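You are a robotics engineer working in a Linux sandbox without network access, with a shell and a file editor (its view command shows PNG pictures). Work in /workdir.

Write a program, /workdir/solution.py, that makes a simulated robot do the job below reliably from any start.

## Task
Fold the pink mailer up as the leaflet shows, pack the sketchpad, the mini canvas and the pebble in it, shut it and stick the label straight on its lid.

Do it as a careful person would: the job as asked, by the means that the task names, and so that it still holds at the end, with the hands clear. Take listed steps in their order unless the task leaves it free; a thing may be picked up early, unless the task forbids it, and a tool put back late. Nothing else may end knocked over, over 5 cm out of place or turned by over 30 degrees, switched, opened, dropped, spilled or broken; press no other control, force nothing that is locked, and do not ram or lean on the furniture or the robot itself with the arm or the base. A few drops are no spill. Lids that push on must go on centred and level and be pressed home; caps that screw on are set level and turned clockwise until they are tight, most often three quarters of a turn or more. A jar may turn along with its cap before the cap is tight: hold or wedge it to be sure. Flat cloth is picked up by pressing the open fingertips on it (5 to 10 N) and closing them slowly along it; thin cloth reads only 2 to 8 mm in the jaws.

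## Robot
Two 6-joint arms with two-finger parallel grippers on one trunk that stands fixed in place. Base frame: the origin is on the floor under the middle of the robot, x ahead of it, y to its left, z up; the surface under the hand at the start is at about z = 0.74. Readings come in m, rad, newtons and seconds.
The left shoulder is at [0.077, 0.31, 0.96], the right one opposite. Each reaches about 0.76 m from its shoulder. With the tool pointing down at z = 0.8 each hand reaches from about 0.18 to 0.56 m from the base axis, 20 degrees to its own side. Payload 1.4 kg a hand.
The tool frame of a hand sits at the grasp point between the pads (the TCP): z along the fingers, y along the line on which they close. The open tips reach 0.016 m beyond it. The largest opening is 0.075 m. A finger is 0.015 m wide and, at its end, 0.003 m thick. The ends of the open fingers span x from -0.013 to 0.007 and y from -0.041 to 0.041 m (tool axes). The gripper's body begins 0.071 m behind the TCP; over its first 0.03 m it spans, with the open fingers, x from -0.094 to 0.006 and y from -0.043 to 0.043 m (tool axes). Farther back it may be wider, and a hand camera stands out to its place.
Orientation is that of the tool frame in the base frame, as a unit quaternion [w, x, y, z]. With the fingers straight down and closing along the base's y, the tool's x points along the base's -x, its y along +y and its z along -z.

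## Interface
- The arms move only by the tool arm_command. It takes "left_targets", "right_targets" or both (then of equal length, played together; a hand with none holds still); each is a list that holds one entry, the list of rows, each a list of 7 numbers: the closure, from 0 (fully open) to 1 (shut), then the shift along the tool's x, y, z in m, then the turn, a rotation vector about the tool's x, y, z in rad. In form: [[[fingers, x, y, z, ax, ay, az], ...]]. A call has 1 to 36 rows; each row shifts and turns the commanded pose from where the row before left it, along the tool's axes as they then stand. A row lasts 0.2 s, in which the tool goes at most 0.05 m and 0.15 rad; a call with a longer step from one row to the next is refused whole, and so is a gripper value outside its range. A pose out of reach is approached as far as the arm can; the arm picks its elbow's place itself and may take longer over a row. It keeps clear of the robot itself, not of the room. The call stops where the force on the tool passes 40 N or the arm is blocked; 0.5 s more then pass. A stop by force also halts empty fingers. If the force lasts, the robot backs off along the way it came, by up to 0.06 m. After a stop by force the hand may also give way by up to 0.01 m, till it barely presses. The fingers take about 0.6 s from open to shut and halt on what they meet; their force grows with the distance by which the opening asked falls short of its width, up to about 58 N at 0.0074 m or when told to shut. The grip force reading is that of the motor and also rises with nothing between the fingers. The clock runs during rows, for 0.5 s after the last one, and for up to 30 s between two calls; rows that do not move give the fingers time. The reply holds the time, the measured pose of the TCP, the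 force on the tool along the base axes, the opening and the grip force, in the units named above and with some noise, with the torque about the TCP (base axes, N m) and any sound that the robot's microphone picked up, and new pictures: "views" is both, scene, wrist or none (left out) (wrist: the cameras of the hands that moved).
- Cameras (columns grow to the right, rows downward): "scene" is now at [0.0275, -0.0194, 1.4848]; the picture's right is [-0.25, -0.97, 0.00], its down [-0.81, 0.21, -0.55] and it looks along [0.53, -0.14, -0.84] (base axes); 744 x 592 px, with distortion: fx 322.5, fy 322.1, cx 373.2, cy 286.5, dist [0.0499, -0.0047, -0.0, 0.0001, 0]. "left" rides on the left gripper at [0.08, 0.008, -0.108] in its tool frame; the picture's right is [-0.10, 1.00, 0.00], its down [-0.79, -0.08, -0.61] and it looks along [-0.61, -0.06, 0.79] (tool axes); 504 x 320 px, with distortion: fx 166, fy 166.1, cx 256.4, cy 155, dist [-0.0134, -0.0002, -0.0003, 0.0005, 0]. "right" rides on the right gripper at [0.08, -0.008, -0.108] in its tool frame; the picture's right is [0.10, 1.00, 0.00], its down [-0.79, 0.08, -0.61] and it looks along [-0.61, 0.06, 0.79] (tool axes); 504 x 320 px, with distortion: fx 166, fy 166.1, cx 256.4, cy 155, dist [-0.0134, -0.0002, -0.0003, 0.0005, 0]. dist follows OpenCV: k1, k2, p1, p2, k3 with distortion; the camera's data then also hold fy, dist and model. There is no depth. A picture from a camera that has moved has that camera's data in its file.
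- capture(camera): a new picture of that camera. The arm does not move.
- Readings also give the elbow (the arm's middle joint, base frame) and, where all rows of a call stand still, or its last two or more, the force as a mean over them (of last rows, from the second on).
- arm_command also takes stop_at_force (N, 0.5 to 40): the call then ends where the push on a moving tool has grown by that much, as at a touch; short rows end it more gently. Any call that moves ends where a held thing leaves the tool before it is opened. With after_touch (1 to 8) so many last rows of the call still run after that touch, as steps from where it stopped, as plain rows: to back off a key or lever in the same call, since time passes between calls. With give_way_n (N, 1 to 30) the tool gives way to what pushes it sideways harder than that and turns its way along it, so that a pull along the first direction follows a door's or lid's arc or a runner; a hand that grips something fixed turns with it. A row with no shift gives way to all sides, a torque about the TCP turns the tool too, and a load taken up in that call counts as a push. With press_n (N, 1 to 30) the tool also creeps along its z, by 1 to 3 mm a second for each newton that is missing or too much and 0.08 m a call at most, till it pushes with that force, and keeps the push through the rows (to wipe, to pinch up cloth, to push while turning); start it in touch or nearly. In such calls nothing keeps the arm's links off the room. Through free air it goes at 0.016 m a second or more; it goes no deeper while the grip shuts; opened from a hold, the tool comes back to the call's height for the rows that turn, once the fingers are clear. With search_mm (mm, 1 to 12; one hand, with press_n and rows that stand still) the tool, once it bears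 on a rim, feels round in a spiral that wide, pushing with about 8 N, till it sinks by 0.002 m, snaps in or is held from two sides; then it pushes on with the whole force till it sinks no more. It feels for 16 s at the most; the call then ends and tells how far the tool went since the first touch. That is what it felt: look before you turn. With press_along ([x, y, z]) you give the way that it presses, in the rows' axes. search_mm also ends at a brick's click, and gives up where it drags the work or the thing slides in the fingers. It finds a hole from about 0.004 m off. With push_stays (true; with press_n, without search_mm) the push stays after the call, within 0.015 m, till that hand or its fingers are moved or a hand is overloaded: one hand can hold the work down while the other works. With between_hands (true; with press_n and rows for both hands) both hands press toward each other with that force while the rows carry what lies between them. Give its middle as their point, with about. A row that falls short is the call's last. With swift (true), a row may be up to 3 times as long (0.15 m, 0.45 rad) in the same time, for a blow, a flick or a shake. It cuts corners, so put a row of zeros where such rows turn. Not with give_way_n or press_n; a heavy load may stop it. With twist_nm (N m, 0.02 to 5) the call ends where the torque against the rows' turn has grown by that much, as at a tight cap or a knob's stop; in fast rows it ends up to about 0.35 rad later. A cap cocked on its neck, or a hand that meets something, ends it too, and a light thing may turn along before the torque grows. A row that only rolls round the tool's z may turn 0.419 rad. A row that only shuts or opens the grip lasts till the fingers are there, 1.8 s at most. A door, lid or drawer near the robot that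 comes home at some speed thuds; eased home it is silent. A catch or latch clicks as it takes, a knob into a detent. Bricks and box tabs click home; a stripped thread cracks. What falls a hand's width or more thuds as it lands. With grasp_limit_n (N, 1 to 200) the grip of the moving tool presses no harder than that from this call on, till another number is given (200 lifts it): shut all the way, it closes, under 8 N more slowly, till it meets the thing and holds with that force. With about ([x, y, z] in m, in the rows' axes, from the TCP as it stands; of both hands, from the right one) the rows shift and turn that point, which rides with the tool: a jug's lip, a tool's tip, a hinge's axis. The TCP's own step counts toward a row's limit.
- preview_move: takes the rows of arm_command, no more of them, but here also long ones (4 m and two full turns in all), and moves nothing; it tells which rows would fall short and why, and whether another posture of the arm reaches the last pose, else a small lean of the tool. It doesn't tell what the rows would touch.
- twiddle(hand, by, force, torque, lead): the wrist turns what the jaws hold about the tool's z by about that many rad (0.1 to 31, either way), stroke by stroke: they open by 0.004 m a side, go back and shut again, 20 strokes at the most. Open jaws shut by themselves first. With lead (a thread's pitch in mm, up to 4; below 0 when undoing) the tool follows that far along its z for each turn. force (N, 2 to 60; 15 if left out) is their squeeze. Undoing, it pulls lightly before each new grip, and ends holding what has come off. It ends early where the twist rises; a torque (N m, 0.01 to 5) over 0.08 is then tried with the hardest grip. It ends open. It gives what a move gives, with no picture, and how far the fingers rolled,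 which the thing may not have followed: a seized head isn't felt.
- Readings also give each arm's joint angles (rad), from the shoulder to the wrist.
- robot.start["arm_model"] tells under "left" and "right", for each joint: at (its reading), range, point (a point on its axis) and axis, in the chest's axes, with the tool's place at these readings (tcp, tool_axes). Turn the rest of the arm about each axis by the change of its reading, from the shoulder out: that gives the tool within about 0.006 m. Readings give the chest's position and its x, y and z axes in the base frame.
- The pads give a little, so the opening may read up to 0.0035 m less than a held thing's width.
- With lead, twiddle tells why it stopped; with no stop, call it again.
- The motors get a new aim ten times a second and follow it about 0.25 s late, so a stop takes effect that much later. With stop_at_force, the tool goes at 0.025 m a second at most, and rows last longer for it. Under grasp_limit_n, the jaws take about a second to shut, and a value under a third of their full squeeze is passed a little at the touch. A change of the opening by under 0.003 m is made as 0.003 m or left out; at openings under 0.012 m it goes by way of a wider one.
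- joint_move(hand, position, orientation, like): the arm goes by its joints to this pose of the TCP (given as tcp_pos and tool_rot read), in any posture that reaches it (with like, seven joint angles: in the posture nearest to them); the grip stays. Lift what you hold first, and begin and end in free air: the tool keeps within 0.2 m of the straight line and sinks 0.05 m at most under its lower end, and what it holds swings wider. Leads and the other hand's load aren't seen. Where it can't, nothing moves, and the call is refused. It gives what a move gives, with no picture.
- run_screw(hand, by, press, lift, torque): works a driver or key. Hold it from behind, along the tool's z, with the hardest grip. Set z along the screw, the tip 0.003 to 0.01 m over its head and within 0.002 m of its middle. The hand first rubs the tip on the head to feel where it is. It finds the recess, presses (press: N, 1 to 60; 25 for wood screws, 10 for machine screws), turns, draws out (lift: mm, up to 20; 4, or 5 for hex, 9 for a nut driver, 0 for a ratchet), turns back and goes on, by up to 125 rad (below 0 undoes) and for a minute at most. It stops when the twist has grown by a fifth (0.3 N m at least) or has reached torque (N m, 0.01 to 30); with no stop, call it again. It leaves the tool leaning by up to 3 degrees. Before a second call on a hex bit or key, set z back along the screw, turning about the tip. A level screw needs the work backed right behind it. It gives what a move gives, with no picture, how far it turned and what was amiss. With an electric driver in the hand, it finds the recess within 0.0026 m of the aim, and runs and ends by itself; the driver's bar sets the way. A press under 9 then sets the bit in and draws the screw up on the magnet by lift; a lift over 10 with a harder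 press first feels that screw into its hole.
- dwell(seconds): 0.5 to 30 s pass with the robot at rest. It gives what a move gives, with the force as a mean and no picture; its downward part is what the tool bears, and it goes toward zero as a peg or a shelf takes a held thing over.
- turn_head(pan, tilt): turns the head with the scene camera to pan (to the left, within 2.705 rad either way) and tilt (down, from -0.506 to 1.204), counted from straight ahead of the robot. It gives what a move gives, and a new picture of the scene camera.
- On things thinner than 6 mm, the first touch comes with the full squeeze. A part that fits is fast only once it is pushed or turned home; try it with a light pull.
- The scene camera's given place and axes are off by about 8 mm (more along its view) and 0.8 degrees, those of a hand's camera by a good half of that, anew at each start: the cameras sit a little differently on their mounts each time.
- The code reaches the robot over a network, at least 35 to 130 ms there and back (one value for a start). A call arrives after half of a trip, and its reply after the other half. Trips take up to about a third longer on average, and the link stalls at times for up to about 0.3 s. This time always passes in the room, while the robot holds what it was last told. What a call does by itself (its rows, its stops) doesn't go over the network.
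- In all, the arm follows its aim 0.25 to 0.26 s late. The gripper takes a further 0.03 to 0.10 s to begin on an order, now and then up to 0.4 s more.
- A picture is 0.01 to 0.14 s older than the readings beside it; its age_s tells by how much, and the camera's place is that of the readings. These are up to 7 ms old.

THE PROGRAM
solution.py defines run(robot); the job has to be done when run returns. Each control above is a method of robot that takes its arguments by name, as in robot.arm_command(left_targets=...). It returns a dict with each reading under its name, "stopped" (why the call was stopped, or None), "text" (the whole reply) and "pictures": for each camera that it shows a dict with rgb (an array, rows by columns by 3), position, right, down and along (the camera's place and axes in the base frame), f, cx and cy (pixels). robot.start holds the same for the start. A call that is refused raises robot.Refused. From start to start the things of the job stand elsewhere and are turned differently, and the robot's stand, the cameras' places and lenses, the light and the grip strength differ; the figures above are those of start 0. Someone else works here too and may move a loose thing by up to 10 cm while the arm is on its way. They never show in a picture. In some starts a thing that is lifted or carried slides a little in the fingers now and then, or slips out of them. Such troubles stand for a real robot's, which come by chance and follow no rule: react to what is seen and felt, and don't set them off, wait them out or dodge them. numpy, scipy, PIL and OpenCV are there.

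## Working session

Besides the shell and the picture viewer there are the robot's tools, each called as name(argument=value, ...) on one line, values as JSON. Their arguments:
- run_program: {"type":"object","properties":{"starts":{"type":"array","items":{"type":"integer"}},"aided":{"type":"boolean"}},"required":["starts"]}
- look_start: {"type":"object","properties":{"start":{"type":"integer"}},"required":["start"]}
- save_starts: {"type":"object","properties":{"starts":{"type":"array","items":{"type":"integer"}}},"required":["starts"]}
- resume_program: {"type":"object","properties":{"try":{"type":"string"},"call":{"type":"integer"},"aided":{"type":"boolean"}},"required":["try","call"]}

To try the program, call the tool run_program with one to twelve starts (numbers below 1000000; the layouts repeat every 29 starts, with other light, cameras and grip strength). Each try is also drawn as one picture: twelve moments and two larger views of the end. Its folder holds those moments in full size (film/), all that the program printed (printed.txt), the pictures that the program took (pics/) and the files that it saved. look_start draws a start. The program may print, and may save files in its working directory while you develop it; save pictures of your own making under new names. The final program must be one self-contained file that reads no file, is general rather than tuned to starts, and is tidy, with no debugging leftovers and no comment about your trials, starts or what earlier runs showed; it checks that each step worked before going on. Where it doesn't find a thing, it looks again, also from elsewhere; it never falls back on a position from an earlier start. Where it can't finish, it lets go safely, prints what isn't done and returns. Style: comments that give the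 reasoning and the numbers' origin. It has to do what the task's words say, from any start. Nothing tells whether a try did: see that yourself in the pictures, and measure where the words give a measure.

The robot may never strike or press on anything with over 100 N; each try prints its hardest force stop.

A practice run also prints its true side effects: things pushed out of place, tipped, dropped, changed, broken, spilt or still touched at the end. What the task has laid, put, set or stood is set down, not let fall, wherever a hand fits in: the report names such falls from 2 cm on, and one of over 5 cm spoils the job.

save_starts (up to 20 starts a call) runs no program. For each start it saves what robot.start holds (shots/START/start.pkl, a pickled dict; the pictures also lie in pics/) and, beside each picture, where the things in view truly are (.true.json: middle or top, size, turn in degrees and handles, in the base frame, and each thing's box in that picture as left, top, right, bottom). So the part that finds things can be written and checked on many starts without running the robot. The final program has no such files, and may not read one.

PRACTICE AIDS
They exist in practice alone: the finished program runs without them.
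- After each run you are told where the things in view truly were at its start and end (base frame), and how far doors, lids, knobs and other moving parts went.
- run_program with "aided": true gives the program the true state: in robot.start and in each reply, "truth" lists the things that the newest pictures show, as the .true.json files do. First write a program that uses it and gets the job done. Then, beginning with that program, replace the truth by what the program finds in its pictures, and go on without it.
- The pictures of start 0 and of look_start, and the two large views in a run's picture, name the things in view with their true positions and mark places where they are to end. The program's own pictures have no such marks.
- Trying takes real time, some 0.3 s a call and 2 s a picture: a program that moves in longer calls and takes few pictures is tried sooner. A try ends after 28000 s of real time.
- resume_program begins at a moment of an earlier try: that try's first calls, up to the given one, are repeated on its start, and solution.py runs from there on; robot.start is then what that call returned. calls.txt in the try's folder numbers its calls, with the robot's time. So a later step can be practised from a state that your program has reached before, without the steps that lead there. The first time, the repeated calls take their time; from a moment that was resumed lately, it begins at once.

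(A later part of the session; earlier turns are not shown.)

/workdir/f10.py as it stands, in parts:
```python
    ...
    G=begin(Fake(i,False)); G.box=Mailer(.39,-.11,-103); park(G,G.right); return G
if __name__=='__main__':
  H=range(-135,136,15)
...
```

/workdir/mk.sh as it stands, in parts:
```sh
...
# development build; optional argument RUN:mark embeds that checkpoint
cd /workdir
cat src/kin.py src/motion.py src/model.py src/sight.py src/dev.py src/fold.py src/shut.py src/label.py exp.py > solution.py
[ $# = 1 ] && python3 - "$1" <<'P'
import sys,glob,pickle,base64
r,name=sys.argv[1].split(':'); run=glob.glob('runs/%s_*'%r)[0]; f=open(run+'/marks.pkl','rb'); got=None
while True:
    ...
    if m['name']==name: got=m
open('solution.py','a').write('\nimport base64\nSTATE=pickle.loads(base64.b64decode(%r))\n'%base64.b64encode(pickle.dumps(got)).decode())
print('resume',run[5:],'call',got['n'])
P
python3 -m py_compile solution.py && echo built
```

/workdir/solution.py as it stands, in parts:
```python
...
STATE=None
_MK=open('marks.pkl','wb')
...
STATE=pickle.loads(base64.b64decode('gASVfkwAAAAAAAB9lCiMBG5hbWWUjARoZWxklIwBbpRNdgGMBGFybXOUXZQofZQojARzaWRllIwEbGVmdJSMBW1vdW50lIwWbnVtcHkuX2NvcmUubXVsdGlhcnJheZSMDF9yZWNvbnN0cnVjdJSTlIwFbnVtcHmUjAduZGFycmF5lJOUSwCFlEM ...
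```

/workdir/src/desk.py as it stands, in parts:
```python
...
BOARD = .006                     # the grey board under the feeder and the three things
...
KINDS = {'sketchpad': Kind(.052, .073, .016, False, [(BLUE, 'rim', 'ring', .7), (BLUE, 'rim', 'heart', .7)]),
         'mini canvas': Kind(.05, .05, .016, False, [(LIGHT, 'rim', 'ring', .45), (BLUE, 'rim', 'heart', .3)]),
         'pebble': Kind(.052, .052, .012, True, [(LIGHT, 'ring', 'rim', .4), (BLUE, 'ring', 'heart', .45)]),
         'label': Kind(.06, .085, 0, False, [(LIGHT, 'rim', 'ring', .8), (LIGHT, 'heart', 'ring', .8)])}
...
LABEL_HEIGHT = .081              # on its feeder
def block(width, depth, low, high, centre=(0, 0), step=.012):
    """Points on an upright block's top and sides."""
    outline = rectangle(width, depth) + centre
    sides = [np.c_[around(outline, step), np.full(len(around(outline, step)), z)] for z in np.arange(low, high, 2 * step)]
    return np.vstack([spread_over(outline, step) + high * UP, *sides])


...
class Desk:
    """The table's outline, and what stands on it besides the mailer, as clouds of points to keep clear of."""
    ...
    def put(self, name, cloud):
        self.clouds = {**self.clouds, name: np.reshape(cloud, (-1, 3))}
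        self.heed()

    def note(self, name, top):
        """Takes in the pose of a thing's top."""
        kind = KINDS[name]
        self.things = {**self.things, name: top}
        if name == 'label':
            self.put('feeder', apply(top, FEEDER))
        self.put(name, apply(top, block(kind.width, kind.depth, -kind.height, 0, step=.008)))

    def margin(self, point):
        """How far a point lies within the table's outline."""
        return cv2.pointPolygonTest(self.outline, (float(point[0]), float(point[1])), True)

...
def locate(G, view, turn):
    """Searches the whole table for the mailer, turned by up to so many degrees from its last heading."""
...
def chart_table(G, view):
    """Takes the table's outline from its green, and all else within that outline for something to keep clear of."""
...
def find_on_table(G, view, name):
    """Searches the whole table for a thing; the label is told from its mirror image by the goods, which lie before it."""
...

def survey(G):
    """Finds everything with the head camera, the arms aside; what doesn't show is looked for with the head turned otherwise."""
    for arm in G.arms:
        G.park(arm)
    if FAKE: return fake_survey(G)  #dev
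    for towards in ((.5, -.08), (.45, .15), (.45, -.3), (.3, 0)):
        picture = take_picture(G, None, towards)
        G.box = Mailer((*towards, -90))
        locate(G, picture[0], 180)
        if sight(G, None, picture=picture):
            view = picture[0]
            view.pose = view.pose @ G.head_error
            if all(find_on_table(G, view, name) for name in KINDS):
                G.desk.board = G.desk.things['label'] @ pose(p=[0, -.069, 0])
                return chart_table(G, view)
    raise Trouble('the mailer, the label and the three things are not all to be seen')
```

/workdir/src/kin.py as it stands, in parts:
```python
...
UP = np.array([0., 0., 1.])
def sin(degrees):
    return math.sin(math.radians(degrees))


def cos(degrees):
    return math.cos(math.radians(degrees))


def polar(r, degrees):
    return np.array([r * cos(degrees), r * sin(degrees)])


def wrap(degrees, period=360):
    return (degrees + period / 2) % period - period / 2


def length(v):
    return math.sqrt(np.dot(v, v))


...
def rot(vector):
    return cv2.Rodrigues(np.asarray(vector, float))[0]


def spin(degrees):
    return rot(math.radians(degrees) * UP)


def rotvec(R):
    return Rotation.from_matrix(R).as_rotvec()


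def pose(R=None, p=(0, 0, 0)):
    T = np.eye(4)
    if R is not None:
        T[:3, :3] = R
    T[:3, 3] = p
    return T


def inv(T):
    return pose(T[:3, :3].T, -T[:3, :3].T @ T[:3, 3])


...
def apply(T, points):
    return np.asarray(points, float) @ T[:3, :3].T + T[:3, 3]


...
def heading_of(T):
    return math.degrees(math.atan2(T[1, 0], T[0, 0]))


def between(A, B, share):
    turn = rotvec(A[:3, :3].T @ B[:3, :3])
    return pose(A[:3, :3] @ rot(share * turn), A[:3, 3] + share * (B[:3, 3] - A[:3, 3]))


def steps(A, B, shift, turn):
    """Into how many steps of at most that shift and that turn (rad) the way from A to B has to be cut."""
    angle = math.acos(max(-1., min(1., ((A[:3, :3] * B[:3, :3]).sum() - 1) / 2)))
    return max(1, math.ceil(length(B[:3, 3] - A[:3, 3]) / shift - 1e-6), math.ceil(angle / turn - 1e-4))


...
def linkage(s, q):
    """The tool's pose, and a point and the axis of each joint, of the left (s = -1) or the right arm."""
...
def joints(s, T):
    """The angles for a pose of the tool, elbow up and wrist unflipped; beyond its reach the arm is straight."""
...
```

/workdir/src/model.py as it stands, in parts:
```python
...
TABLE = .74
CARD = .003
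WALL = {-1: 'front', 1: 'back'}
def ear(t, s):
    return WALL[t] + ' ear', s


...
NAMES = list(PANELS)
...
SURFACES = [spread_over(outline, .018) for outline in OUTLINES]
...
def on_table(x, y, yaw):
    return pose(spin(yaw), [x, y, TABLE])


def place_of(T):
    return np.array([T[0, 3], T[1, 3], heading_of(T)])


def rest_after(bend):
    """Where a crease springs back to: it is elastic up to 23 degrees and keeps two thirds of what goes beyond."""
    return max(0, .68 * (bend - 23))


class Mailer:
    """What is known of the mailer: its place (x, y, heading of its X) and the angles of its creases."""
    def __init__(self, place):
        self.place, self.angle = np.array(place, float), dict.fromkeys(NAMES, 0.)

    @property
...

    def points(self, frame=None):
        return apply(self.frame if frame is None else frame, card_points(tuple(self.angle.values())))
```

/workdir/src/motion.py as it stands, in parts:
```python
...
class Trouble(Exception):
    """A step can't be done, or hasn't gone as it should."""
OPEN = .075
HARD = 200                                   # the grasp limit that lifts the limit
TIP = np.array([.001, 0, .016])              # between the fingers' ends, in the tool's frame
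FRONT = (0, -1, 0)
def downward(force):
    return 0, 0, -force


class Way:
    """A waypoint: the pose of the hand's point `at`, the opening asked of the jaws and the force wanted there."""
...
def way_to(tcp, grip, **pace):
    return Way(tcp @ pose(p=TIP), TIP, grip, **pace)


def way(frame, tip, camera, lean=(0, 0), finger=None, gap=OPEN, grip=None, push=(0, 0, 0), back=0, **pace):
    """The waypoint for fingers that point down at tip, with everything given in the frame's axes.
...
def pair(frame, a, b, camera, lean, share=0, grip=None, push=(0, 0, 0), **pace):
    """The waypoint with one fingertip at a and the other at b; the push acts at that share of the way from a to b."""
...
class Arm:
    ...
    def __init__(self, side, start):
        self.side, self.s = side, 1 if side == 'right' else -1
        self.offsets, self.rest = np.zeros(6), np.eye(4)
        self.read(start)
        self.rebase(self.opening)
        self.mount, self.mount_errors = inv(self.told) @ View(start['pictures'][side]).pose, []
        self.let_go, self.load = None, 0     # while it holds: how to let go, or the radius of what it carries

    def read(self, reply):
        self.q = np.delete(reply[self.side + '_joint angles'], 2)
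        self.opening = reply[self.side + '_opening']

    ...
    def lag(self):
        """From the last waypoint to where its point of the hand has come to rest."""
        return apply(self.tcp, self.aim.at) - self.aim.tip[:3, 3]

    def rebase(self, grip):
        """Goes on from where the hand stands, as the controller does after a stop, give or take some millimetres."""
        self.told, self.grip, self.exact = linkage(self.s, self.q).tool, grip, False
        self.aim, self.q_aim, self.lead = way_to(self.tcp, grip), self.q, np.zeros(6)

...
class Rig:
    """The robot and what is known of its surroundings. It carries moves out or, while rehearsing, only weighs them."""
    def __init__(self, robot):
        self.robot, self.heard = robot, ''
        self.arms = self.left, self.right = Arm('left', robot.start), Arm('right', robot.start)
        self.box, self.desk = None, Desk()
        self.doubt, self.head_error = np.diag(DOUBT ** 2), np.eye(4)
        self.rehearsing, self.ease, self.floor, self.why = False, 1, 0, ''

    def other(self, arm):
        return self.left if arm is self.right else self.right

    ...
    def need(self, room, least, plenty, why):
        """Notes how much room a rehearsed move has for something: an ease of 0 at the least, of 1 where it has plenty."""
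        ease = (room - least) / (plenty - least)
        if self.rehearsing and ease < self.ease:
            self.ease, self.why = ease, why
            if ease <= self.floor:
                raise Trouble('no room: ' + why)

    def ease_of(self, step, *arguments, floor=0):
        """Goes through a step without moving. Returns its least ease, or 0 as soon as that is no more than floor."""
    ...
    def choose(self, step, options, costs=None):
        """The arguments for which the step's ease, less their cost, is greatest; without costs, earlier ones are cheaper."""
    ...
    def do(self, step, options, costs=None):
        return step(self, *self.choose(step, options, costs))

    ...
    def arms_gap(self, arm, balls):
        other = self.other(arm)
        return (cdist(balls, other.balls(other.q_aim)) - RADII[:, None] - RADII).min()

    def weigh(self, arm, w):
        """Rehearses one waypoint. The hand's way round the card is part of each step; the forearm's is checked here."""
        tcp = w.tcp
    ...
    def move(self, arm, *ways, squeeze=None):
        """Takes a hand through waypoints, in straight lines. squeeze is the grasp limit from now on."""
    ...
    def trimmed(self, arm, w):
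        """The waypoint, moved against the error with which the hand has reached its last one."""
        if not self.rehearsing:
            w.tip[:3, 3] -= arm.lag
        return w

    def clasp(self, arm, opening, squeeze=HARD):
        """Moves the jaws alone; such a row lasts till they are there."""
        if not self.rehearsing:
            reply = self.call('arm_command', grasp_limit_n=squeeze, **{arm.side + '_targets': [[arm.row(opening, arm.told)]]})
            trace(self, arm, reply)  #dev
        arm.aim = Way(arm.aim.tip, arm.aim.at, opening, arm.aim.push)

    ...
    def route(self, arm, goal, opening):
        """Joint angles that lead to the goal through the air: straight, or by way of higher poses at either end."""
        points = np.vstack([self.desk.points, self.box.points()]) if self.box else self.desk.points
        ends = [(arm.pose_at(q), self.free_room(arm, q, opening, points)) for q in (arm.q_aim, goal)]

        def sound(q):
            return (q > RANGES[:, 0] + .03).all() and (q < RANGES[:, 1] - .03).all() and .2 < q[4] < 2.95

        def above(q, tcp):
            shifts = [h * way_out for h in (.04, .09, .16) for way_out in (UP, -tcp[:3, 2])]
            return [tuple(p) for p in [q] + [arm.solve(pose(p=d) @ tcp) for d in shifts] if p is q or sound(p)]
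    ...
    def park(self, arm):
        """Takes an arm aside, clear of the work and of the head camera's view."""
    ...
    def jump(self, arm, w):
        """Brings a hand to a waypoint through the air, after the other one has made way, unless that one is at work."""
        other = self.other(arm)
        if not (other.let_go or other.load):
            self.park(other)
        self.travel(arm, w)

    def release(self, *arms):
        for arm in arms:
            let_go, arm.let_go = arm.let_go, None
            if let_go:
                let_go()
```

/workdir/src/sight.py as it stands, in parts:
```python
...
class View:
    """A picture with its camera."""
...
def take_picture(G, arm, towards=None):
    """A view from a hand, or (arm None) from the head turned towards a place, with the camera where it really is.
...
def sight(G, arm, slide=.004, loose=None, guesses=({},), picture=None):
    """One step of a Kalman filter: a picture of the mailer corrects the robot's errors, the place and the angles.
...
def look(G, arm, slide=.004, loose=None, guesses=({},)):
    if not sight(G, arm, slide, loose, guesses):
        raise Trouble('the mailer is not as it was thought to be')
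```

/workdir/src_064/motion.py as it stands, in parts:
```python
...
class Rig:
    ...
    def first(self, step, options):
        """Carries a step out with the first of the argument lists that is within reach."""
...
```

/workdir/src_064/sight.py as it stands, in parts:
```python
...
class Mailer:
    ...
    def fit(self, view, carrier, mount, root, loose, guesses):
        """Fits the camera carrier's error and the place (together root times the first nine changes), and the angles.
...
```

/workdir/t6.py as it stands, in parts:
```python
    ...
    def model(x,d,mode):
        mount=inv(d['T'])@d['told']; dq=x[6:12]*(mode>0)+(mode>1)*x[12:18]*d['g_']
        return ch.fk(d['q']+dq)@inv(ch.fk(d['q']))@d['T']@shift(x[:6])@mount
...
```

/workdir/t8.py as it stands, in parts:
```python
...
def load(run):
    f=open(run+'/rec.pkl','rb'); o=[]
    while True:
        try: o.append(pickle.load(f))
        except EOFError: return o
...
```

```bash
cd /workdir
python3 - <<'P'
s=open('src/desk.py').read()
i=s.index('def survey(G):')
s=s[:i]+'''def overview(G, arm, x, y, lean):
    G.jump(arm, way(pose(p=[x, y, TABLE]), [0, 0, .19], (-1, 0, 0), (0, lean), wait=1))
    sight(G, arm, .001)


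def find_mailer(G, turn):
    """Finds the mailer with the head camera, the arms aside; if it doesn't show, the head looks elsewhere."""
    for arm in G.arms:
        G.park(arm)
    if FAKE: return fake_survey(G)  #dev
    for towards in (G.box.place, (.45, -.35), (.45, .05), (.3, -.15)):
        picture = take_picture(G, None, towards)
        locate(G, picture[0], turn)
        if sight(G, None, .001, G.box.loose, G.box.guesses, picture):
            return
    raise Trouble('the mailer is not to be seen')


def survey(G):
    """Finds the mailer, shows it to both hands, which ties their cameras to the head's, and charts the table."""
    find_mailer(G, 180)
    x, y, _ = G.box.place
    for arm in G.arms:
        G.do(overview, [(arm, x - dx, y - arm.s * dy, lean * -arm.s) for dy in (.05, .15, .25, .35) for dx in (0, .06)
                        for lean in (0, 25)])
    G.park(G.right)
    if FAKE: return  #dev
    for towards in ((.5, -.05), (.45, .2), (.35, 0)):
        view, *_ = take_picture(G, None, towards)
        if all(find_on_table(G, view, name) for name in KINDS):
            G.desk.board = G.desk.things['label'] @ pose(p=[0, -.069, 0])
            return chart_table(G, view)
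    raise Trouble('the label and the three things are not all to be seen')
'''
open('src/desk.py','w').write(s)
s=open('src/model.py').read()
s=s.replace("""        self.place, self.angle = np.array(place, float), dict.fromkeys(NAMES, 0.)
""","""        self.place, self.angle, self.locked = np.array(place, float), dict.fromkeys(NAMES, 0.), ()
        self.loose, self.guesses = {}, [{}]
""").replace("""    def points(self, frame=None):""","""    def expect(self, loose, *guesses):
        \"\"\"Notes which angles the coming move puts in doubt, and how it may leave them: as it should, or otherwise.\"\"\"
        self.loose, self.guesses = loose, [*guesses, {name: self.angle[name] for name in loose}]

    def points(self, frame=None):""")
open('src/model.py','w').write(s)
s=open('src/motion.py').read()
s=s.replace("self.box, self.desk = None, Desk()","self.box, self.desk = Mailer((.45, -.15, -90)), Desk()      # somewhere ahead, till it has been found")
s=s.replace("np.vstack([self.desk.points, self.box.points()]) if self.box else self.desk.points","np.vstack([self.desk.points, self.box.points()])")
s=s.replace("""        other = self.other(arm)
        if not (other.let_go or other.load):
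            self.park(other)
""","""        other = self.other(arm)
        self.release(arm)
        if not (other.let_go or other.load):
            self.park(other)
""").replace("let_go, arm.let_go = arm.let_go, None","let_go, arm.let_go, arm.hold = arm.let_go, None, None").replace(
"self.let_go, self.load = None, 0     # while it holds: how to let go, or the radius of what it carries",
"self.hold, self.let_go = None, None  # how it holds the mailer, and how to let go of it\n        self.load = 0                        # the radius of what it carries")
open('src/motion.py','w').write(s)
s=open('src/sight.py').read()
s+='''

def check(G, arm, slide=.004):
    """Looks how the last move has left the creases; a rehearsal takes it that they are as they should be."""
    box = G.box
    box.bend(box.guesses[0])
    look(G, arm, slide, box.loose, box.guesses)
    box.expect({})
'''
open('src/sight.py','w').write(s)
P
cat > src/place.py <<'E'


# ------------------------------------------------------------------------------------- holding and moving the mailer

PITCHES = (0, -8, 8, -16, 16, -24, -32)      # a hand's lean towards the lid, the likelier ones first


def withdraw(G, arm, gap, back):
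    """Takes the push off, opens the jaws to that gap and draws the hand back along its fingers."""
    tcp = arm.aim.tcp
    G.move(arm, way_to(tcp, arm.aim.grip), way_to(tcp, gap), way_to(tcp @ pose(p=-back * UP), gap), squeeze=HARD)


def press(G, arm, force):
    G.move(arm, Way(arm.aim.tip, arm.aim.at, arm.aim.grip, downward(force)))


def on_wall(t, wall, y, z):
    """Y and Z of an ear's point that is y from its wall and z up it, when that wall is raised by so many degrees."""
    return t * (.059 + z * cos(wall) - y * sin(wall)), CARD / 2 + z * sin(wall) + y * cos(wall)


def on_ear(frame, s, t, wall, pitch, up=0, gap=0, out=0, **pace):
    """The waypoint for a grip on an ear's middle. Open jaws come in farther out, since the ear leans outwards at rest."""
    Y, Z = on_wall(t, wall, .036, .036)
    X = .0905 + (.004 if gap else out)
    return way(frame, [s * X, Y + up * sin(pitch), Z + up * cos(pitch)], FRONT, (0, pitch), gap=gap, **pace)


def at_side(box, s, Y, pitch):
    """Makes waypoints for work on a side wall.

    The fingertips are at p and q, each given as (inwards from the wall's crease, up); the push slopes down from inwards.
    """
    def W(p, q, force=0, slope=90, **pace):
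        a, b = ([s * (.0931 - inwards), Y, Z] for inwards, Z in (p, q))
        return pair(box.frame, a, b, FRONT, (0, pitch, 0), push=force * np.array([-s * cos(slope), 0, -sin(slope)]), **pace)
    return W


def weigh_place(G, frame, least=.004):
    """Rehearses the mailer itself at a place: clear of other things, and with its base well on the table."""
    points = G.box.points(frame)
    G.need(cKDTree(G.desk.points).query(points, distance_upper_bound=.05)[0].min(), least, .025, 'the card meets things')
    G.need(min(map(G.desk.margin, apply(frame, SURFACES[0][:34:3]))), .005, .03, "the table's edge")


def slide(G, arm, place):
    """Slides the mailer, which the hand holds, to a new place. The pads hold it rigidly, so it follows the hand."""
    hand, goal = inv(G.box.frame) @ arm.aim.tip, on_table(*place)
    before = inv(arm.tcp) @ G.box.frame
    count = steps(arm.aim.tip, goal @ hand, .04, .2)
    tips = [between(arm.aim.tip, goal @ hand, (k + 1) / count) for k in range(count)]
    if G.rehearsing:
        for tip in tips:
            G.box.place = place_of(tip @ inv(hand))
            weigh_place(G, G.box.frame)
            G.move(arm, Way(tip, arm.aim.at, arm.aim.grip))
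    else:
        press(G, arm, 0)
        G.move(arm, Way(tips[-1], arm.aim.at, arm.aim.grip, speed=.09, turn=.35))
        G.box.place = place_of(arm.tcp @ before)
        G.doubt[30:, 30:] += np.diag([.004, .004, 2]) ** 2
    G.box.place[2] = place[2] + wrap(G.box.place[2] - place[2])


def drag(G, arm, s, t, pitch, place):
    """Moves the blank by an ear that stands."""
    def W(*height_and_gap, **pace):
        return on_ear(G.box.frame, s, t, G.box.angle[WALL[t]], pitch, *height_and_gap, out=.004, **pace)

    G.jump(arm, W(.06, .05, wait=1))
    look(G, arm, .006, {ear(t, s): 6, WALL[t]: 3})
    G.move(arm, W(.03, .04), W(0, .035, speed=.08), W(wait=1))
    slide(G, arm, place)
    G.move(arm, W(0, .035), W(.06, .05, wait=1))
    look(G, arm, .006, {ear(t, s): 6, WALL[t]: 3})


def hold_side(G, arm, s, pitch):
    """Grips a side wall that is locked, near its front, where the hand is out of the lid's way."""
    def W(Z, gap, **pace):
        return at_side(G.box, s, -.022, pitch)([.0034 + gap / 2, Z], [.0034 - gap / 2, Z], share=.5, **pace)

    if arm.hold == (s, pitch):
        return
    G.release(G.other(arm))
    G.jump(arm, W(.11, .045, wait=1))
    look(G, arm, .008, {'lid': 3, 'tuck': 5, ('wing', s): 5})
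    G.move(arm, W(.08, .035), W(.04, .035, speed=.1), W(.04, .0098, grip=0, wait=2))
    if not G.rehearsing and not .004 < arm.opening < .016:
        if not FAKE:  #dev
            raise Trouble('the side wall is not in the jaws')
    arm.hold = s, pitch
    arm.let_go = lambda: G.move(arm, W(.04, .0098, grip=0), W(.04, .03), W(.12, .035))


def carry(G, arm, s, pitch, place):
    hold_side(G, arm, s, pitch)
    slide(G, arm, place)
    G.release(arm)


def remoteness(place, other):
    """How far apart two places of the mailer are; 5 cm count as much as 25 degrees."""
    return length((np.asarray(place) - other) / (.05, .05, 25))


def transfer(G, goal):
    """Brings the mailer to a place, in stages if one grip doesn't reach all the way."""
    for _ in range(3):
        here = G.box.place
        if remoteness(here, goal) < .4:
            return
        if G.box.locked:
            step, grips = carry, [(G.arms[s > 0], s, pitch) for pitch in (-30, -22, -38) for s in G.box.locked]
        else:
            step, grips = drag, [(arm, s, t, pitch) for pitch in (-8, -20, 5) for t in (1, -1) for s in (1, -1)
                                 for arm in G.arms[::-1] if G.box.angle[ear(t, s)] > 60]
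        stages = [here + np.multiply(share, goal - here) for share in (1, (1, 1, .4), (.4, .4, 1), .5, (1, 0, .5), (0, 1, .5))]
        G.do(step, [(*grip, stage) for stage in stages for grip in grips],
             [.7 * (stage is not stages[0]) + .1 * remoteness(stage, goal) + .3 * k / len(grips)
              for stage in stages for k in range(len(grips))])
    G.need(1 - remoteness(G.box.place, goal), 0, .5, 'the mailer can not be brought there')


def places_near(G, wish):
    """Places for the mailer and their costs, which grow with the distance from the wish; staying put saves a move."""
    places = [wish + np.array(d) for d in itertools.product((-.06, -.04, -.02, 0, .02, .04), np.arange(-.24, .07, .03),
                                                            np.arange(-48, 49, 12))]
    return [G.box.place] + places, np.array([.2 * remoteness(G.box.place, wish) - .15]
                                            + [.2 * remoteness(place, wish) for place in places])


def arrange(G, wish, work):
    """Does some work with the mailer at the place nearest to the wish that gives it room."""
    def work_at(G, place):
        G.box.place = place
        work(G)

    def bring_there(G, place):
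        if place is not G.box.place:
            weigh_place(G, on_table(*place))
        G.need(G.ease_of(work_at, place, floor=G.floor), 0, 1, G.why)
        transfer(G, place)

    places, costs = places_near(G, wish)
    transfer(G, *G.choose(bring_there, [(place,) for place in places], costs))
    work(G)


def with_holder(G, s, wish, work, pitches=(-35, -28)):
    """The same for work during which the other hand holds the side s; that hand also brings the box there."""
    arm = G.arms[s > 0]

    def hold_there(G, pitch, place):
        hold_side(G, arm, s, pitch)
        if remoteness(place, G.box.place) > .2:
            slide(G, arm, place)
        press(G, arm, 8)
        work(G)

    def hold_it(G):
        G.do(hold_there, [(pitch, G.box.place) for pitch in pitches])

    places, costs = places_near(G, wish)
    try:
        best = G.choose(hold_there, [(pitch, place) for pitch in pitches for place in places],
                        np.concatenate([costs + .1 * k for k in range(len(pitches))]))
    except Trouble:
        return arrange(G, wish, hold_it)
    hold_there(G, *best)
E
cat > src/fold.py <<'E'


# ------------------------------------------------------------------------------------------- creasing the flat blank
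#
# Every crease springs back, so each flap is first bent well past the angle at which it is needed. Flat card offers
# nothing to grip: a hand stands astride the crease, one fingertip pressing the panel beside it and the other on the
# table beyond the flap, closes till it holds the flap by its edge, and rolls over the first fingertip.

EAR_LENGTH, INNER_LENGTH = .0557, .062


def astride(G, s, X, Y, pitch):
    """Makes waypoints for a hand astride the crease at (s X, Y): the inner fingertip u beyond it, the hand leaning inwards.

    The push acts at the inner fingertip, or with share 0 between the two.
    """
    def W(u, lean, gap, up=0, force=0, share=1, **pace):
        # A leaning finger touches with a corner, which lifts the middle of its end.
        Z = CARD + .003 * sin(max(lean, 0)) + .008 * abs(sin(pitch)) * cos(lean) + up
        w = way(G.box.frame, [s * (X + u), Y, Z], FRONT, (-s * lean, pitch), (-s, 0, 0), gap, push=downward(force), **pace)
        across = np.array([0, (share - 1) * w.at[1], 0])
        w.tip, w.at = w.tip @ pose(p=across), w.at + across
        return w

    G.need(G.desk.margin(apply(G.box.frame, [s * (X + .07), Y, 0])), .008, .025, "the table's edge")
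    return W


def unhand(G, arm, W, lean):
    G.move(arm, W(-.004, lean - 5, OPEN, force=10), W(-.004, 15, OPEN, force=4), W(-.009, 0, OPEN, .008))


def first_stroke(G, arm, W, size, lean):
    """Lifts a flat flap. The jaws close by position, since friction at the pressed tips would stall a light grip."""
    u = (size - OPEN) / 2 - .001
    G.move(arm, W(u, -4, OPEN, .015), W(u, -4, OPEN, speed=.04), W(u, -4, OPEN, force=16, share=0),
           W(-.004, -4, size + .004, force=18, share=.4, grip=size - .001, speed=.03, wait=2), squeeze=HARD)
    G.move(arm, W(-.003, -3, size + .002, force=20, grip=0, wait=2), squeeze=10)
    held = size if G.rehearsing else arm.opening
    G.move(arm, W(-.003, 8, held, force=20, grip=0, turn=.25), W(-.003, lean, held - .004, force=15, grip=0, turn=.5))
    unhand(G, arm, W, lean)


def lift_flap(G, arm, s, pitch):
    """Bends an inner side wall up a little, so that a finger can get under the side flap later."""
    # Between ears that stand, the gripper's body only fits if the fingers are near the front.
    W = astride(G, s, .1631, -.035 * (max(G.box.angle[ear(t, s)] for t in WALL) > 30), pitch)
    G.jump(arm, W(-.007, 0, OPEN, .075, wait=1))
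    look(G, arm, loose={('inner', s): 3})
    G.box.expect({('inner', s): 6}, {('inner', s): 18})
    first_stroke(G, arm, W, INNER_LENGTH, 47)
    G.move(arm, W(-.009, 0, OPEN, .075, wait=1))
    check(G, arm, .006)


def raise_ear(G, arm, s, t, pitch):
    """Strokes an ear up till it slides between the pads, then bends it to about 145 degrees, after which it rests at 80."""
    name, W = ear(t, s), astride(G, s, .09, t * .085, pitch)
    G.jump(arm, W(-.009, 0, OPEN, .075, wait=1))
    look(G, arm, loose={name: 5})
    G.box.expect({name: 8}, {name: 79}, {name: 55}, {name: 28})
    if G.box.angle[name] < 10:
        first_stroke(G, arm, W, EAR_LENGTH, 58)
    else:
        G.move(arm, W(-.009, 0, OPEN, .012))
    for stroke in range(1 if G.rehearsing else 4):
        G.move(arm, W(-.009, 0, OPEN, speed=.04), W(-.009, 0, OPEN, force=20),
               W(-.009, 0, .008 if stroke else .056, force=20, grip=0, speed=.03, wait=3), squeeze=9)
        held = .045 if G.rehearsing else arm.opening
        if held < .02:
            break
        G.move(arm, W(-.008, 0, held, force=20, grip=0), W(-.006, 58, held - .006, force=16, grip=0, turn=.55))
        by_its_faces = arm.opening < .01
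        unhand(G, arm, W, 58)
        if by_its_faces:
            break
    G.move(arm, W(-.003, 0, CARD, force=12, grip=0), W(-.003, 44, CARD, force=16, grip=0, turn=.5, wait=1), squeeze=HARD)
    G.move(arm, W(-.003, 22, .012, force=8), W(-.004, -5, .014, force=3), W(-.012, -5, .05, .006), W(-.012, -5, .05, .075, wait=1))
    check(G, arm, .008)


def flat_jobs(box):
    """What is left to do on the flat blank: (step, its arguments after the arm), the side flaps first."""
    flaps = [(lift_flap, (s,)) for s in (1, -1) if box.angle['inner', s] < 11 and not hooked(box, s)]
    return flaps + [(raise_ear, (s, t)) for s in (1, -1) for t in (1, -1) if box.angle[ear(t, s)] < 66]


def flat_job(G, step, where):
    G.do(step, [(arm, *where, pitch) for arm in G.arms[::-1] for pitch in PITCHES])


def crease_blank(G):
    """Does one of these jobs: where the blank lies, if there is room for it, or else after moving the blank."""
    jobs = flat_jobs(G.box)
    for job in jobs:
        if G.ease_of(flat_job, *job, floor=.6):
            return flat_job(G, *job)
    if max(G.box.angle[ear(t, s)] for t in WALL for s in WALL) > 60:
        return arrange(G, (.41, -.22, -90), lambda G: flat_job(G, *jobs[0]))
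    G.do(flat_job, [job for job in jobs if job[0] is raise_ear])


# ------------------------------------------------------------------------------------------------------ the side flaps

def creased(box, s):
    return box.angle['top', s] + box.angle['inner', s] > 42


def hooked(box, s):
    return box.angle['outer', s] > 32 or creased(box, s)


def on_outer(outer, r=.0632, off=0):
    """The point r up an outer wall that is raised by so many degrees, and off it outwards, in the terms of at_side."""
    return [0, CARD / 2] + r * np.array([-cos(outer), sin(outer)]) - off * np.array([sin(outer), cos(outer)])


def hold_base(G, arm, X, lean):
    def W(up, **pace):
        return way(G.box.frame, [X, 0, .004 + up], FRONT, lean, gap=0, **pace)

    G.jump(arm, W(.09))
    G.move(arm, W(.015), W(0, speed=.04), W(0, push=downward(16)))
    arm.let_go = lambda: G.move(arm, W(.005), W(.1))


def hook_flap(G, arm, s, pitch):
    """Gets a finger under the side flap's lifted edge and swings the flap up past upright; it then rests at 44 degrees."""
    def W(u, Z, lean, **pace):
        return way(G.box.frame, [s * (.0931 + u), 0, Z + .008 * abs(sin(pitch))], FRONT, (s * lean, pitch), (s, 0, 0), .035, **pace)

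    G.jump(arm, W(.15, .075, 40, wait=1))
    look(G, arm, loose={('inner', s): 4, ('outer', s): 3})
    G.box.expect({('outer', s): 7, ('inner', s): 4}, {('outer', s): 43}, {('outer', s): 22})
    arc = [W(*polar(.108, a) + (0, CARD / 2), 40 - a / 8, push=(-2 * s * sin(a), 0, 2 * cos(a)), speed=.1) for a in range(12, 109, 12)]
    G.move(arm, W(.15, .015, 40), W(.145, .008, 40, speed=.05), W(.11, .008, 40, speed=.06), *arc,
           W(.02, .115, 25, speed=.1), W(.06, .13, 30), W(.11, .14, 35, wait=1))
    check(G, arm)


def crease_top(G, arm, s, pitch, lean):
    """Breaks the crease at the top of an outer wall. It is the stiffer of the two there and would stay straight in the roll.

    The jaws slide down over the inner wall and grip right up to that crease, so that a turn of the hand bends it alone.
    """
    W = at_side(G.box, s, -.03, pitch)

    def V(outer, slope, gap, out=0, force=0, **pace):
        middle, across = on_outer(outer) + out * np.array([-cos(slope), sin(slope)]), polar(gap / 2, 90 - slope)
        return W(middle + across, middle - across, force, share=.5, **pace)

    outer = G.box.angle['outer', s]
    G.jump(arm, V(outer, outer + 12, .045, .09, wait=1))
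    look(G, arm, loose={('outer', s): 4, ('inner', s): 4})
    outer = G.box.angle['outer', s]
    G.box.expect({('outer', s): 8, ('top', s): 6, ('inner', s): 6}, {('outer', s): 20, ('top', s): 48, ('inner', s): 16},
                 {('outer', s): 10, ('top', s): 5, ('inner', s): 30})
    G.move(arm, V(outer, outer + 10, .045, .04), V(outer, outer + 8, .036, .012, speed=.08, wait=1))
    G.move(arm, G.trimmed(arm, V(outer, outer + 6, .036, -.001, speed=.04)))
    G.clasp(arm, 0, 30)
    G.move(arm, *[V(outer + u * (12 - outer), outer + 6 + u * (84 + lean - outer), CARD, -.001 * (1 - u), 5 * u, grip=0, turn=.5)
                  for u in (.25, .5, .75, 1)])
    G.say('bend', arm)  #dev
    G.move(arm, V(24, 108, CARD, force=3, grip=0), V(24, 92, CARD, grip=0, turn=.5), V(24, 92, .035), V(24, 80, .04, .1, wait=1),
           squeeze=HARD)
    check(G, arm, .008)


def hook_left(G):
    G.do(hold_base, [(G.right, X, (lean, pitch)) for X, lean in ((.04, 15), (.065, 30)) for pitch in PITCHES[:4]])
    G.do(hook_flap, [(G.left, -1, pitch) for pitch in PITCHES])
    G.release(G.right)


def crease_side(G, s, arms):
    G.do(crease_top, [(arm, s, pitch, lean) for arm in arms for lean in (32, 26) for pitch in (-8, -15, -22, -30)])


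# ------------------------------------------------------------------------------------------- the front and back walls

def raise_wall(G, arm, s, t, first, last, keep):
    """Bends a wall up by its ear in strokes, in each of which the hand's pitch goes from first to last.

    With keep, the hand stays on the ear with the wall upright; else the wall is left resting at about 35 degrees.
    """
    box, name = G.box, WALL[t]
    loose = {name: 6, ear(t, s): 6}

    def W(*where, **pace):
        return on_ear(box.frame, s, t, *where, **pace)

    def V(angle, *where, **pace):
        return W(angle, first - t * (angle - start), *where, **pace)

    G.jump(arm, W(box.angle[name], -5, .06, .045, wait=1))
    look(G, arm, loose=loose)
    G.move(arm, W(box.angle[name], first / 2, .035, .045))
    for stroke in range(4):
        start = box.angle[name]
        bend = min(98, start + abs(last - first))
        # The card lags the hand by some 4 degrees, and the lid's weight takes 7 from where the back wall rests.
        rest = max(start, rest_after(bend - 4) - 7 * (t > 0))
        box.expect(loose, {name: rest})
        G.move(arm, V(start, 0, .025, speed=.08), V(start, wait=1),
               *[V(a, push=downward(6), turn=.5) for a in np.linspace(start, bend, 5)[1:]])
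        G.say('stroke', arm)  #dev
        if keep and bend > 92:
            box.bend({name: 91, ear(t, -1): 86, ear(t, 1): 89})
            arm.let_go = lambda: G.move(arm, V(bend - 4), V(bend - 4, 0, .025), V(bend - 4, .05, .03), W(90, -25, .1, .03))
            return
        G.move(arm, *[V(a, push=downward(3)) for a in np.linspace(bend, rest + 2, 3)[1:]], V(rest), V(rest, 0, .025))
        box.bend({name: rest})
        if not keep and (rest > 33 or stroke == 3):
            G.move(arm, V(rest, .03, .045), W(rest, -5, .06, .045, wait=1))
            return check(G, arm, .006)
        sight(G, arm, loose=loose)
    raise Trouble('the back wall does not come upright')


def hold_ear(G, arm, s, pitch):
    """Takes the upright back wall over by its other ear."""
    def W(wall, *where, **pace):
        return on_ear(G.box.frame, s, 1, wall, pitch + 90 - wall, *where, **pace)

    G.jump(arm, W(90, .07, .045, wait=1))
    look(G, arm, loose={'front': 3, 'back': 3, ear(1, s): 5, ('outer', s): 4, 'lid': 3})
    G.move(arm, W(90, .03, .03), W(90, 0, .025, speed=.08), W(90, wait=1), W(95, push=downward(12)))
    arm.let_go = lambda: G.move(arm, W(91), W(91, 0, .025), W(91, .09, .03))


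def capture(G, arm, s, tilt):
    """Holds both walls upright with one hand, its fingertips on the top edges of the two ears of one side.

    One fingertip presses on the front ear's edge towards the wall's crease, so that it doesn't slip, and drags the front
    wall up; then the other one lands on the back ear.
    """
    box = G.box

    def edge(t, wall):
        out = .024 * cos(box.angle[ear(t, s)]) * np.interp(wall, (70, 92), (1, .4))
        return np.r_[s * (.0905 + out), on_wall(t, wall, .024, .061)]

    def W(a, b, **pace):
        return pair(box.frame, a, b, (s, 0, 0), (s * tilt, 0, 0), **pace)

    def V(wall, off=0, force=0, up=0, **pace):
        # The fingertip is 21 degrees ahead of the wall, as seen from the crease.
        radial, onward = np.r_[0, polar(1, 159 - wall)], np.r_[0, polar(1, 69 - wall)]
        p = edge(-1, wall) + off * radial + up * UP
        return W(p, p + np.r_[0, polar(gap, 8)], push=.08 * max(0, wall - start) * onward - force * radial, **pace)

    gap, start = length(edge(1, 92) - edge(-1, 92)), box.angle['front']
    G.jump(arm, V(start, .012, up=.03, wait=1))
    look(G, arm, loose={'front': 4, 'back': 3, ear(-1, s): 4, ear(1, s): 4})
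    start = box.angle['front']
    G.move(arm, V(start, .012), V(start, speed=.04), V(start, force=4, speed=.03), V(start + 15, force=7, speed=.05),
           *[V(wall, force=8, speed=.06) for wall in np.linspace(start + 15, 92, 4)[1:]])
    G.say('one', arm)  #dev
    # A finger that has missed the edge sinks by as much as it was to push.
    if not G.rehearsing and arm.lag[2] < -.006 and not FAKE:
        raise Trouble('the finger has slipped off the front ear')
    a, b = edge(-1, 92), edge(1, 92)
    G.move(arm, W(a, b, share=.2, push=(0, 2, -14), turn=.3), W(a, b, share=.5, push=downward(20), grip=gap - .005))
    box.bend({'front': 90, 'back': 90, **{ear(t, side): 86 if side == s else 81 for t in WALL for side in WALL}})
    arm.let_go = lambda: withdraw(G, arm, OPEN, .08)


def roll_side(G, arm, s, pitch):
    """Raises an outer wall, rolls the inner one over the ears, and presses on the ridge till the tabs click."""
    box, W = G.box, at_side(G.box, s, -.015, pitch)
    flap = ('outer', s), ('top', s), ('inner', s)

    def inner_tip(p, gap, lean, *push, **pace):
        return W(p, p - polar(gap, lean), *push, **pace)

    def outer_tip(q, gap, lean, *push, **pace):
        return W(q + polar(gap, lean), q, *push, **pace)

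    def under(outer, r, *push, **pace):
        return inner_tip(on_outer(outer, r, .005), .001, np.interp(outer, (30, 100), (48, 25)), *push, grip=0, **pace)

    def ridge(Z, *push, **pace):
        return W([.007, Z], [.005, Z], *push, share=.5, grip=0, **pace)

    G.jump(arm, inner_tip((-.11, .075), .04, 45, wait=1))
    look(G, arm, loose={'front': 4, 'back': 4, flap[0]: 6, flap[1]: 4, flap[2]: 4})
    if min(box.angle['front'], box.angle['back']) < 80:
        raise Trouble('the walls have fallen back')
    box.expect(dict.fromkeys(flap, 8), dict.fromkeys(flap, 90), dict(zip(flap, (45, 55, 45))), dict(zip(flap, (45, 50, 15))))
    # The shut fingers lift the outer wall from below and bend it past upright, so that it comes to rest half up.
    G.move(arm, inner_tip((-.1, .04), .001, 48), inner_tip((-.085, .012), .001, 48), inner_tip((-.075, .006), .001, 48, speed=.04),
           inner_tip((-.05, .006), .001, 48, speed=.06), *[under(a, .05, 3, a - 90, speed=.08) for a in (25, 45, 65, 85, 102)],
           under(70, .052), under(45, .055), inner_tip((-.06, .05), .001, 42), inner_tip((-.045, .072), .04, 42, wait=1))
    G.say('rest', arm)  #dev
    # One finger now pushes the outer wall up and the other one the inner wall over; the hand turns upright and goes down.
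    G.move(arm, outer_tip(on_outer(50, .056, .006), .04, 42, 2, 20, speed=.08), outer_tip(on_outer(70, .052, .002), .04, 40, 4, 10, speed=.08),
           outer_tip(on_outer(90, .05, .0015), .036, 35, 5, 20, speed=.08), outer_tip(on_outer(90, .044, .002), .036, 14, 4, 60, speed=.08),
           outer_tip(on_outer(90, .03, .002), .036, 0, 3, 90, speed=.08), outer_tip(on_outer(90, .016, .002), .036, 0, speed=.08),
           W([.0083, .016], [-.0015, .016], share=.8, grip=0, wait=3))
    G.say('shut', arm)  #dev
    G.move(arm, W([.016, .016], [-.004, .016], share=.5, wait=1), W([.016, .082], [-.004, .082], share=.5), ridge(.082, wait=1),
           ridge(.069, speed=.03), ridge(.068, 20, wait=2), ridge(.069), ridge(.09), W([.02, .12], [-.02, .12], share=.5, wait=1))
    check(G, arm)
    if G.rehearsing or 'click' in G.heard or FAKE:
        box.locked = (*box.locked, s)
        box.bend(dict.fromkeys((*flap, ear(-1, s), ear(1, s), 'front', 'back'), 90))


def raise_front(G):
    G.do(raise_wall, [(G.right, 1, -1, first, last, False) for first, last in ((-35, 25), (-30, 25), (-25, 25), (-20, 25), (-25, 18))])


def lock_left(G):
    """The walls only stay up once a side is locked, so the right hand keeps them up while the left one rolls its side."""
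    left, right = G.arms
    G.do(raise_wall, [(right, 1, 1, first, -42, True) for first in (25, 20, 15)])
    G.box.expect({'front': 8, 'back': 8}, {'front': 40, 'back': 38})
    G.do(hold_ear, [(left, -1, pitch) for pitch in (-33, -38, -43)])
    G.do(capture, [(right, 1, tilt) for tilt in (0, 6, 12)])
    for _ in range(2):
        G.do(roll_side, [(left, -1, pitch) for pitch in (-18, -25, -32)])
        if -1 in G.box.locked:
            return G.release(right)
    raise Trouble('the left side has not clicked')


def lock_right(G):
    if not hooked(G.box, 1):
        G.do(hook_flap, [(G.right, 1, pitch) for pitch in (-16, -8, -24, 0)])
    if hooked(G.box, 1) and not creased(G.box, 1):
        crease_side(G, 1, [G.right])
    if creased(G.box, 1):
        G.do(roll_side, [(G.right, 1, pitch) for pitch in (-22, -30, -15)])
E
cat > src/main.py <<'E'


# ----------------------------------------------------------------------------------------------------------- the job

def next_step(G):
    """The first thing that the state of the job still calls for: (what it is, how often it may be tried, the step).

    The places wished for are those at which both arms reach that step best.
    """
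    box = G.box
    if -1 not in box.locked:
        if flat_jobs(box):
            return 'creasing the blank', 16, crease_blank
        if not hooked(box, -1):
            return 'raising the left flap', 4, lambda G: arrange(G, (.42, -.15, -85), hook_left)
        if not creased(box, -1):
            return 'creasing the left flap', 4, lambda G: arrange(G, (.42, -.15, -90), lambda G: crease_side(G, -1, G.arms))
        if box.angle['front'] < 28:
            return 'raising the front wall', 5, lambda G: arrange(G, (.425, -.14, -80), raise_front)
        return 'locking the left side', 5, lambda G: arrange(G, (.4, -.12, -128), lock_left)
    if 1 not in box.locked:
        return 'locking the right side', 6, lambda G: with_holder(G, -1, (.42, -.15, -90), lock_right, (-25, -32))
    return None


def let_go(G):
    """Takes both hands off whatever they hold or touch."""
    for arm in G.arms:
        try:
            if arm.let_go:
                G.release(arm)
            elif apply(arm.tcp, TIP)[2] < TABLE + .17:
                arm.rebase(arm.grip)
                withdraw(G, arm, min(OPEN, arm.opening + .02), .05)
        except Trouble as trouble:
            print('  letting go:', trouble)


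def regroup(G):
    """After trouble: lets go, and finds out anew where the mailer is and how it has been left."""
    let_go(G)
    find_mailer(G, 60)
    x, y, _ = G.box.place
    G.do(overview, [(G.right, x - dx, y - dy, lean) for dy in (.12, .2) for dx in (.05, .1) for lean in (-20, 0)])
    check(G, G.right)


def run(robot):
    G, tries, lost = Rig(robot), collections.Counter(), survey
    G, tries, lost = begin(G, tries, lost)  #dev
    while True:
        what, allowed, step = ('looking round', 12, lost) if lost else next_step(G) or (None, 0, None)
        G.mark(what, tries, lost)  #dev
        if step is None:
            return print('done')
        tries[what] += 1
        if tries[what] > allowed:
            let_go(G)
            return print('not done: stuck at', what)
        G.heard = ''
        try:
            step(G)
            lost = None
        except Trouble as trouble:
            print(f'{what}: {trouble}')
            lost = lost or regroup
E
cat > src/dev.py <<'E'
import pickle, time, builtins, os
_LOG=open('log.txt','w'); _T0=time.time(); INFO={}; FAKE=False; STATE=None; STOP_AT=None; SAY=True
def print(*a):
    _LOG.write(' '.join(str(x) for x in a)+'\n'); _LOG.flush()
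def f3(v, k=1000): return '[' + ' '.join('%.0f' % (k * x) for x in v) + ']'
TRUE={'front wall':'front','back wall':'back','lid':'lid','tuck flap':'tuck'}
for _w,_s in(('left',-1),('right',1)):
    for _a,_b in {'front ear':'front ear','back ear':'back ear','outer wall':'outer','wall top':'top','inner wall':'inner','lid wing':'wing'}.items(): TRUE[_w+' '+_a]=(_b,_s)
def short(n): return n if isinstance(n,str) else 'LR'[n[1]>0]+''.join(w[0] for w in n[0].split())
class Rec:
    def __init__(S,robot):
        S._r=robot; S.start=robot.start; S.Refused=robot.Refused; S._f=open('rec.pkl','wb'); S.tr={}; S.n=0; S.t=0; S.fresh=set(); S._log('start',{},robot.start)
    def _log(S,n,k,r):
        d={a:b for a,b in r.items() if a!='pictures'}; S.t=r.get('t',S.t)
        d['pictures']={c:{a:b for a,b in p.items() if a!='rgb'} for c,p in r.get('pictures',{}).items()}
        for t in r.get('truth') or []: S.tr[t['name']]=t
        if d['pictures']: S.fresh={TRUE[t['name'][12:]] for t in r.get('truth') or [] if t['name'][12:] in TRUE}
        if not FAKE: pickle.dump((S.n,n,k,d),S._f); S._f.flush()
    def __getattr__(S,n):
        f=getattr(S._r,n)
        def g(**k):
            r=f(**k); S.n+=1; S._log(n,k,r); return r
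        return g
def true_angles(G): return {TRUE[k[12:]]:t['now'] for k,t in G.robot.tr.items() if k[12:] in TRUE and 'now' in t}
def true_place(G):
    m=G.robot.tr.get('pink mailer'); return None if m is None else np.array([*m['centre'][:2],m['yaw']])
def trace(G,a,reply):
    M=G.box.frame; R=M[:3,:3].T; tip=apply(a.tcp,a.aim.at)
    snd=[l for l in reply['text'].split('\n') if not l.startswith(('t:','left','right','chest','head'))]
    print(' .%d'%G.robot.n,a.side[0],f3(apply(inv(M),tip)),'e',f3(R@a.lag),f3(R@rotvec(a.tcp[:3,:3]@a.aim.tip[:3,:3].T),57.3),'F',f3(R@reply[a.side+'_force'],1),'g%.1f/%.0f'%(a.opening*1000,reply[a.side+'_finger_force']),' '.join(snd)[:130])
def _arg(a):
    if isinstance(a,Arm): return a.side[0].upper()
    if callable(a): return a.__name__
    if isinstance(a,(np.ndarray,tuple)): return '('+' '.join(map(_arg,a))+')'
    return a if isinstance(a,str) else '%.3g'%a
def trace_choice(G,step,best):
    if not G.rehearsing: print('>',step.__name__,*map(_arg,best),'ease %.2f'%G.ease_of(step,*best),G.why if G.ease_of(step,*best)<1 else '')
def trace_route(G,arm,route,most):
    if most<-.004: print('ROUTE',arm.side,G.robot.n,'%.0f mm'%(most*1000),len(set(route)))
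def trace_look(G,arm,view,fit,loose,good,d9):
    ta=true_angles(G); m=true_place(G); b=G.box; fresh=G.robot.fresh
    d=f3(b.place*[1,1,.001]) if m is None else 'dm[%.0f %.0f %.0f]'%((b.place[0]-m[0])*1000,(b.place[1]-m[1])*1000,wrap(b.place[2]-m[2]))
    print('look%d'%G.robot.n,'s' if arm is None else arm.side[0],'' if good else 'BAD','%d/%d'%(fit.hits,fit.misses),d,'d'+f3(d9[6:]*[1,1,.001]),
          ' '.join('%s=%.0f'%(short(n),b.angle[n])+('(%.0f)'%ta[n] if n in fresh else '') for n in NAMES[1:] if n in loose or (n in fresh and abs(ta[n]-b.angle[n])>7)))
    im=cv2.resize(view.rgb[...,::-1].astype(np.uint8),None,fx=1.5,fy=1.5,interpolation=cv2.INTER_CUBIC)
    for p,h,ms in zip(*INFO.get((fit.hits,fit.misses),([],[],[]))): cv2.circle(im,tuple(np.round(((p+.5)*1.5-.5)*16).astype(int).tolist()),16,(0,255,255) if h else (0,0,255) if ms else (255,0,0),-1,cv2.LINE_AA,4)
    INFO.clear(); cv2.imwrite('look%03d.jpg'%G.robot.n,im)
def trace_find(view,name,top,share):
    t=_G[0].robot.tr.get(name) if _G else None
    print('find',_G[0].robot.n if _G else '',name,'%.2f'%share,f3(top[:3,3]),'%.0f'%heading_of(top),'' if t is None else 'err'+f3(top[:2,3]-t['centre'][:2])+'%.0f'%wrap(heading_of(top)-t['yaw'],90))
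def trace_chart(G,rgb,grid):
    im=np.ascontiguousarray(rgb[...,::-1].astype(np.uint8)); px=lambda P:np.round((np.asarray(P)[:,:2]-grid[0,0])/.005).astype(np.int32)
    cv2.polylines(im,[px(G.desk.outline)],True,(255,255,255),1)
    for n,c in G.desk.clouds.items():
        for p in px(c): cv2.circle(im,tuple(p.tolist()),0,{'leaflet':(255,0,0),'board':(0,255,255),'clutter':(0,0,255)}.get(n,(255,0,255)),-1)
    cv2.imwrite('chart.png',np.rot90(im[:,50:250])[:,::-1])
def _say(G,txt,*arms):
    if G.rehearsing or FAKE or not SAY or not G.robot.tr: return
    o={}
    for a in arms:
        G.robot.capture(camera=a.side); ta=true_angles(G); o.update({short(n):round(ta[n]) for n in G.robot.fresh if abs(ta[n]-G.box.angle[n])>4})
    m=G.robot.tr['pink mailer']; print(txt,' '.join('%s=%s'%kv for kv in sorted(o.items())),'dm'+f3((true_place(G)-G.box.place)*[1,1,.001]),'tilt %d'%m['tilt'] if m['tilt']>1 else '')
Rig.say=_say
_G=[]; _MK=open('marks.pkl','wb')
class Stop(Exception): pass
def _mark(G,name,tries=None,lost=None):
    if G.rehearsing: return
    arms=[{k:(vars(v) if k=='aim' else None if k=='let_go' else v) for k,v in vars(a).items()} for a in G.arms]
    extra={k:v for k,v in vars(G).items() if k not in('robot','left','right','arms','box','desk')}
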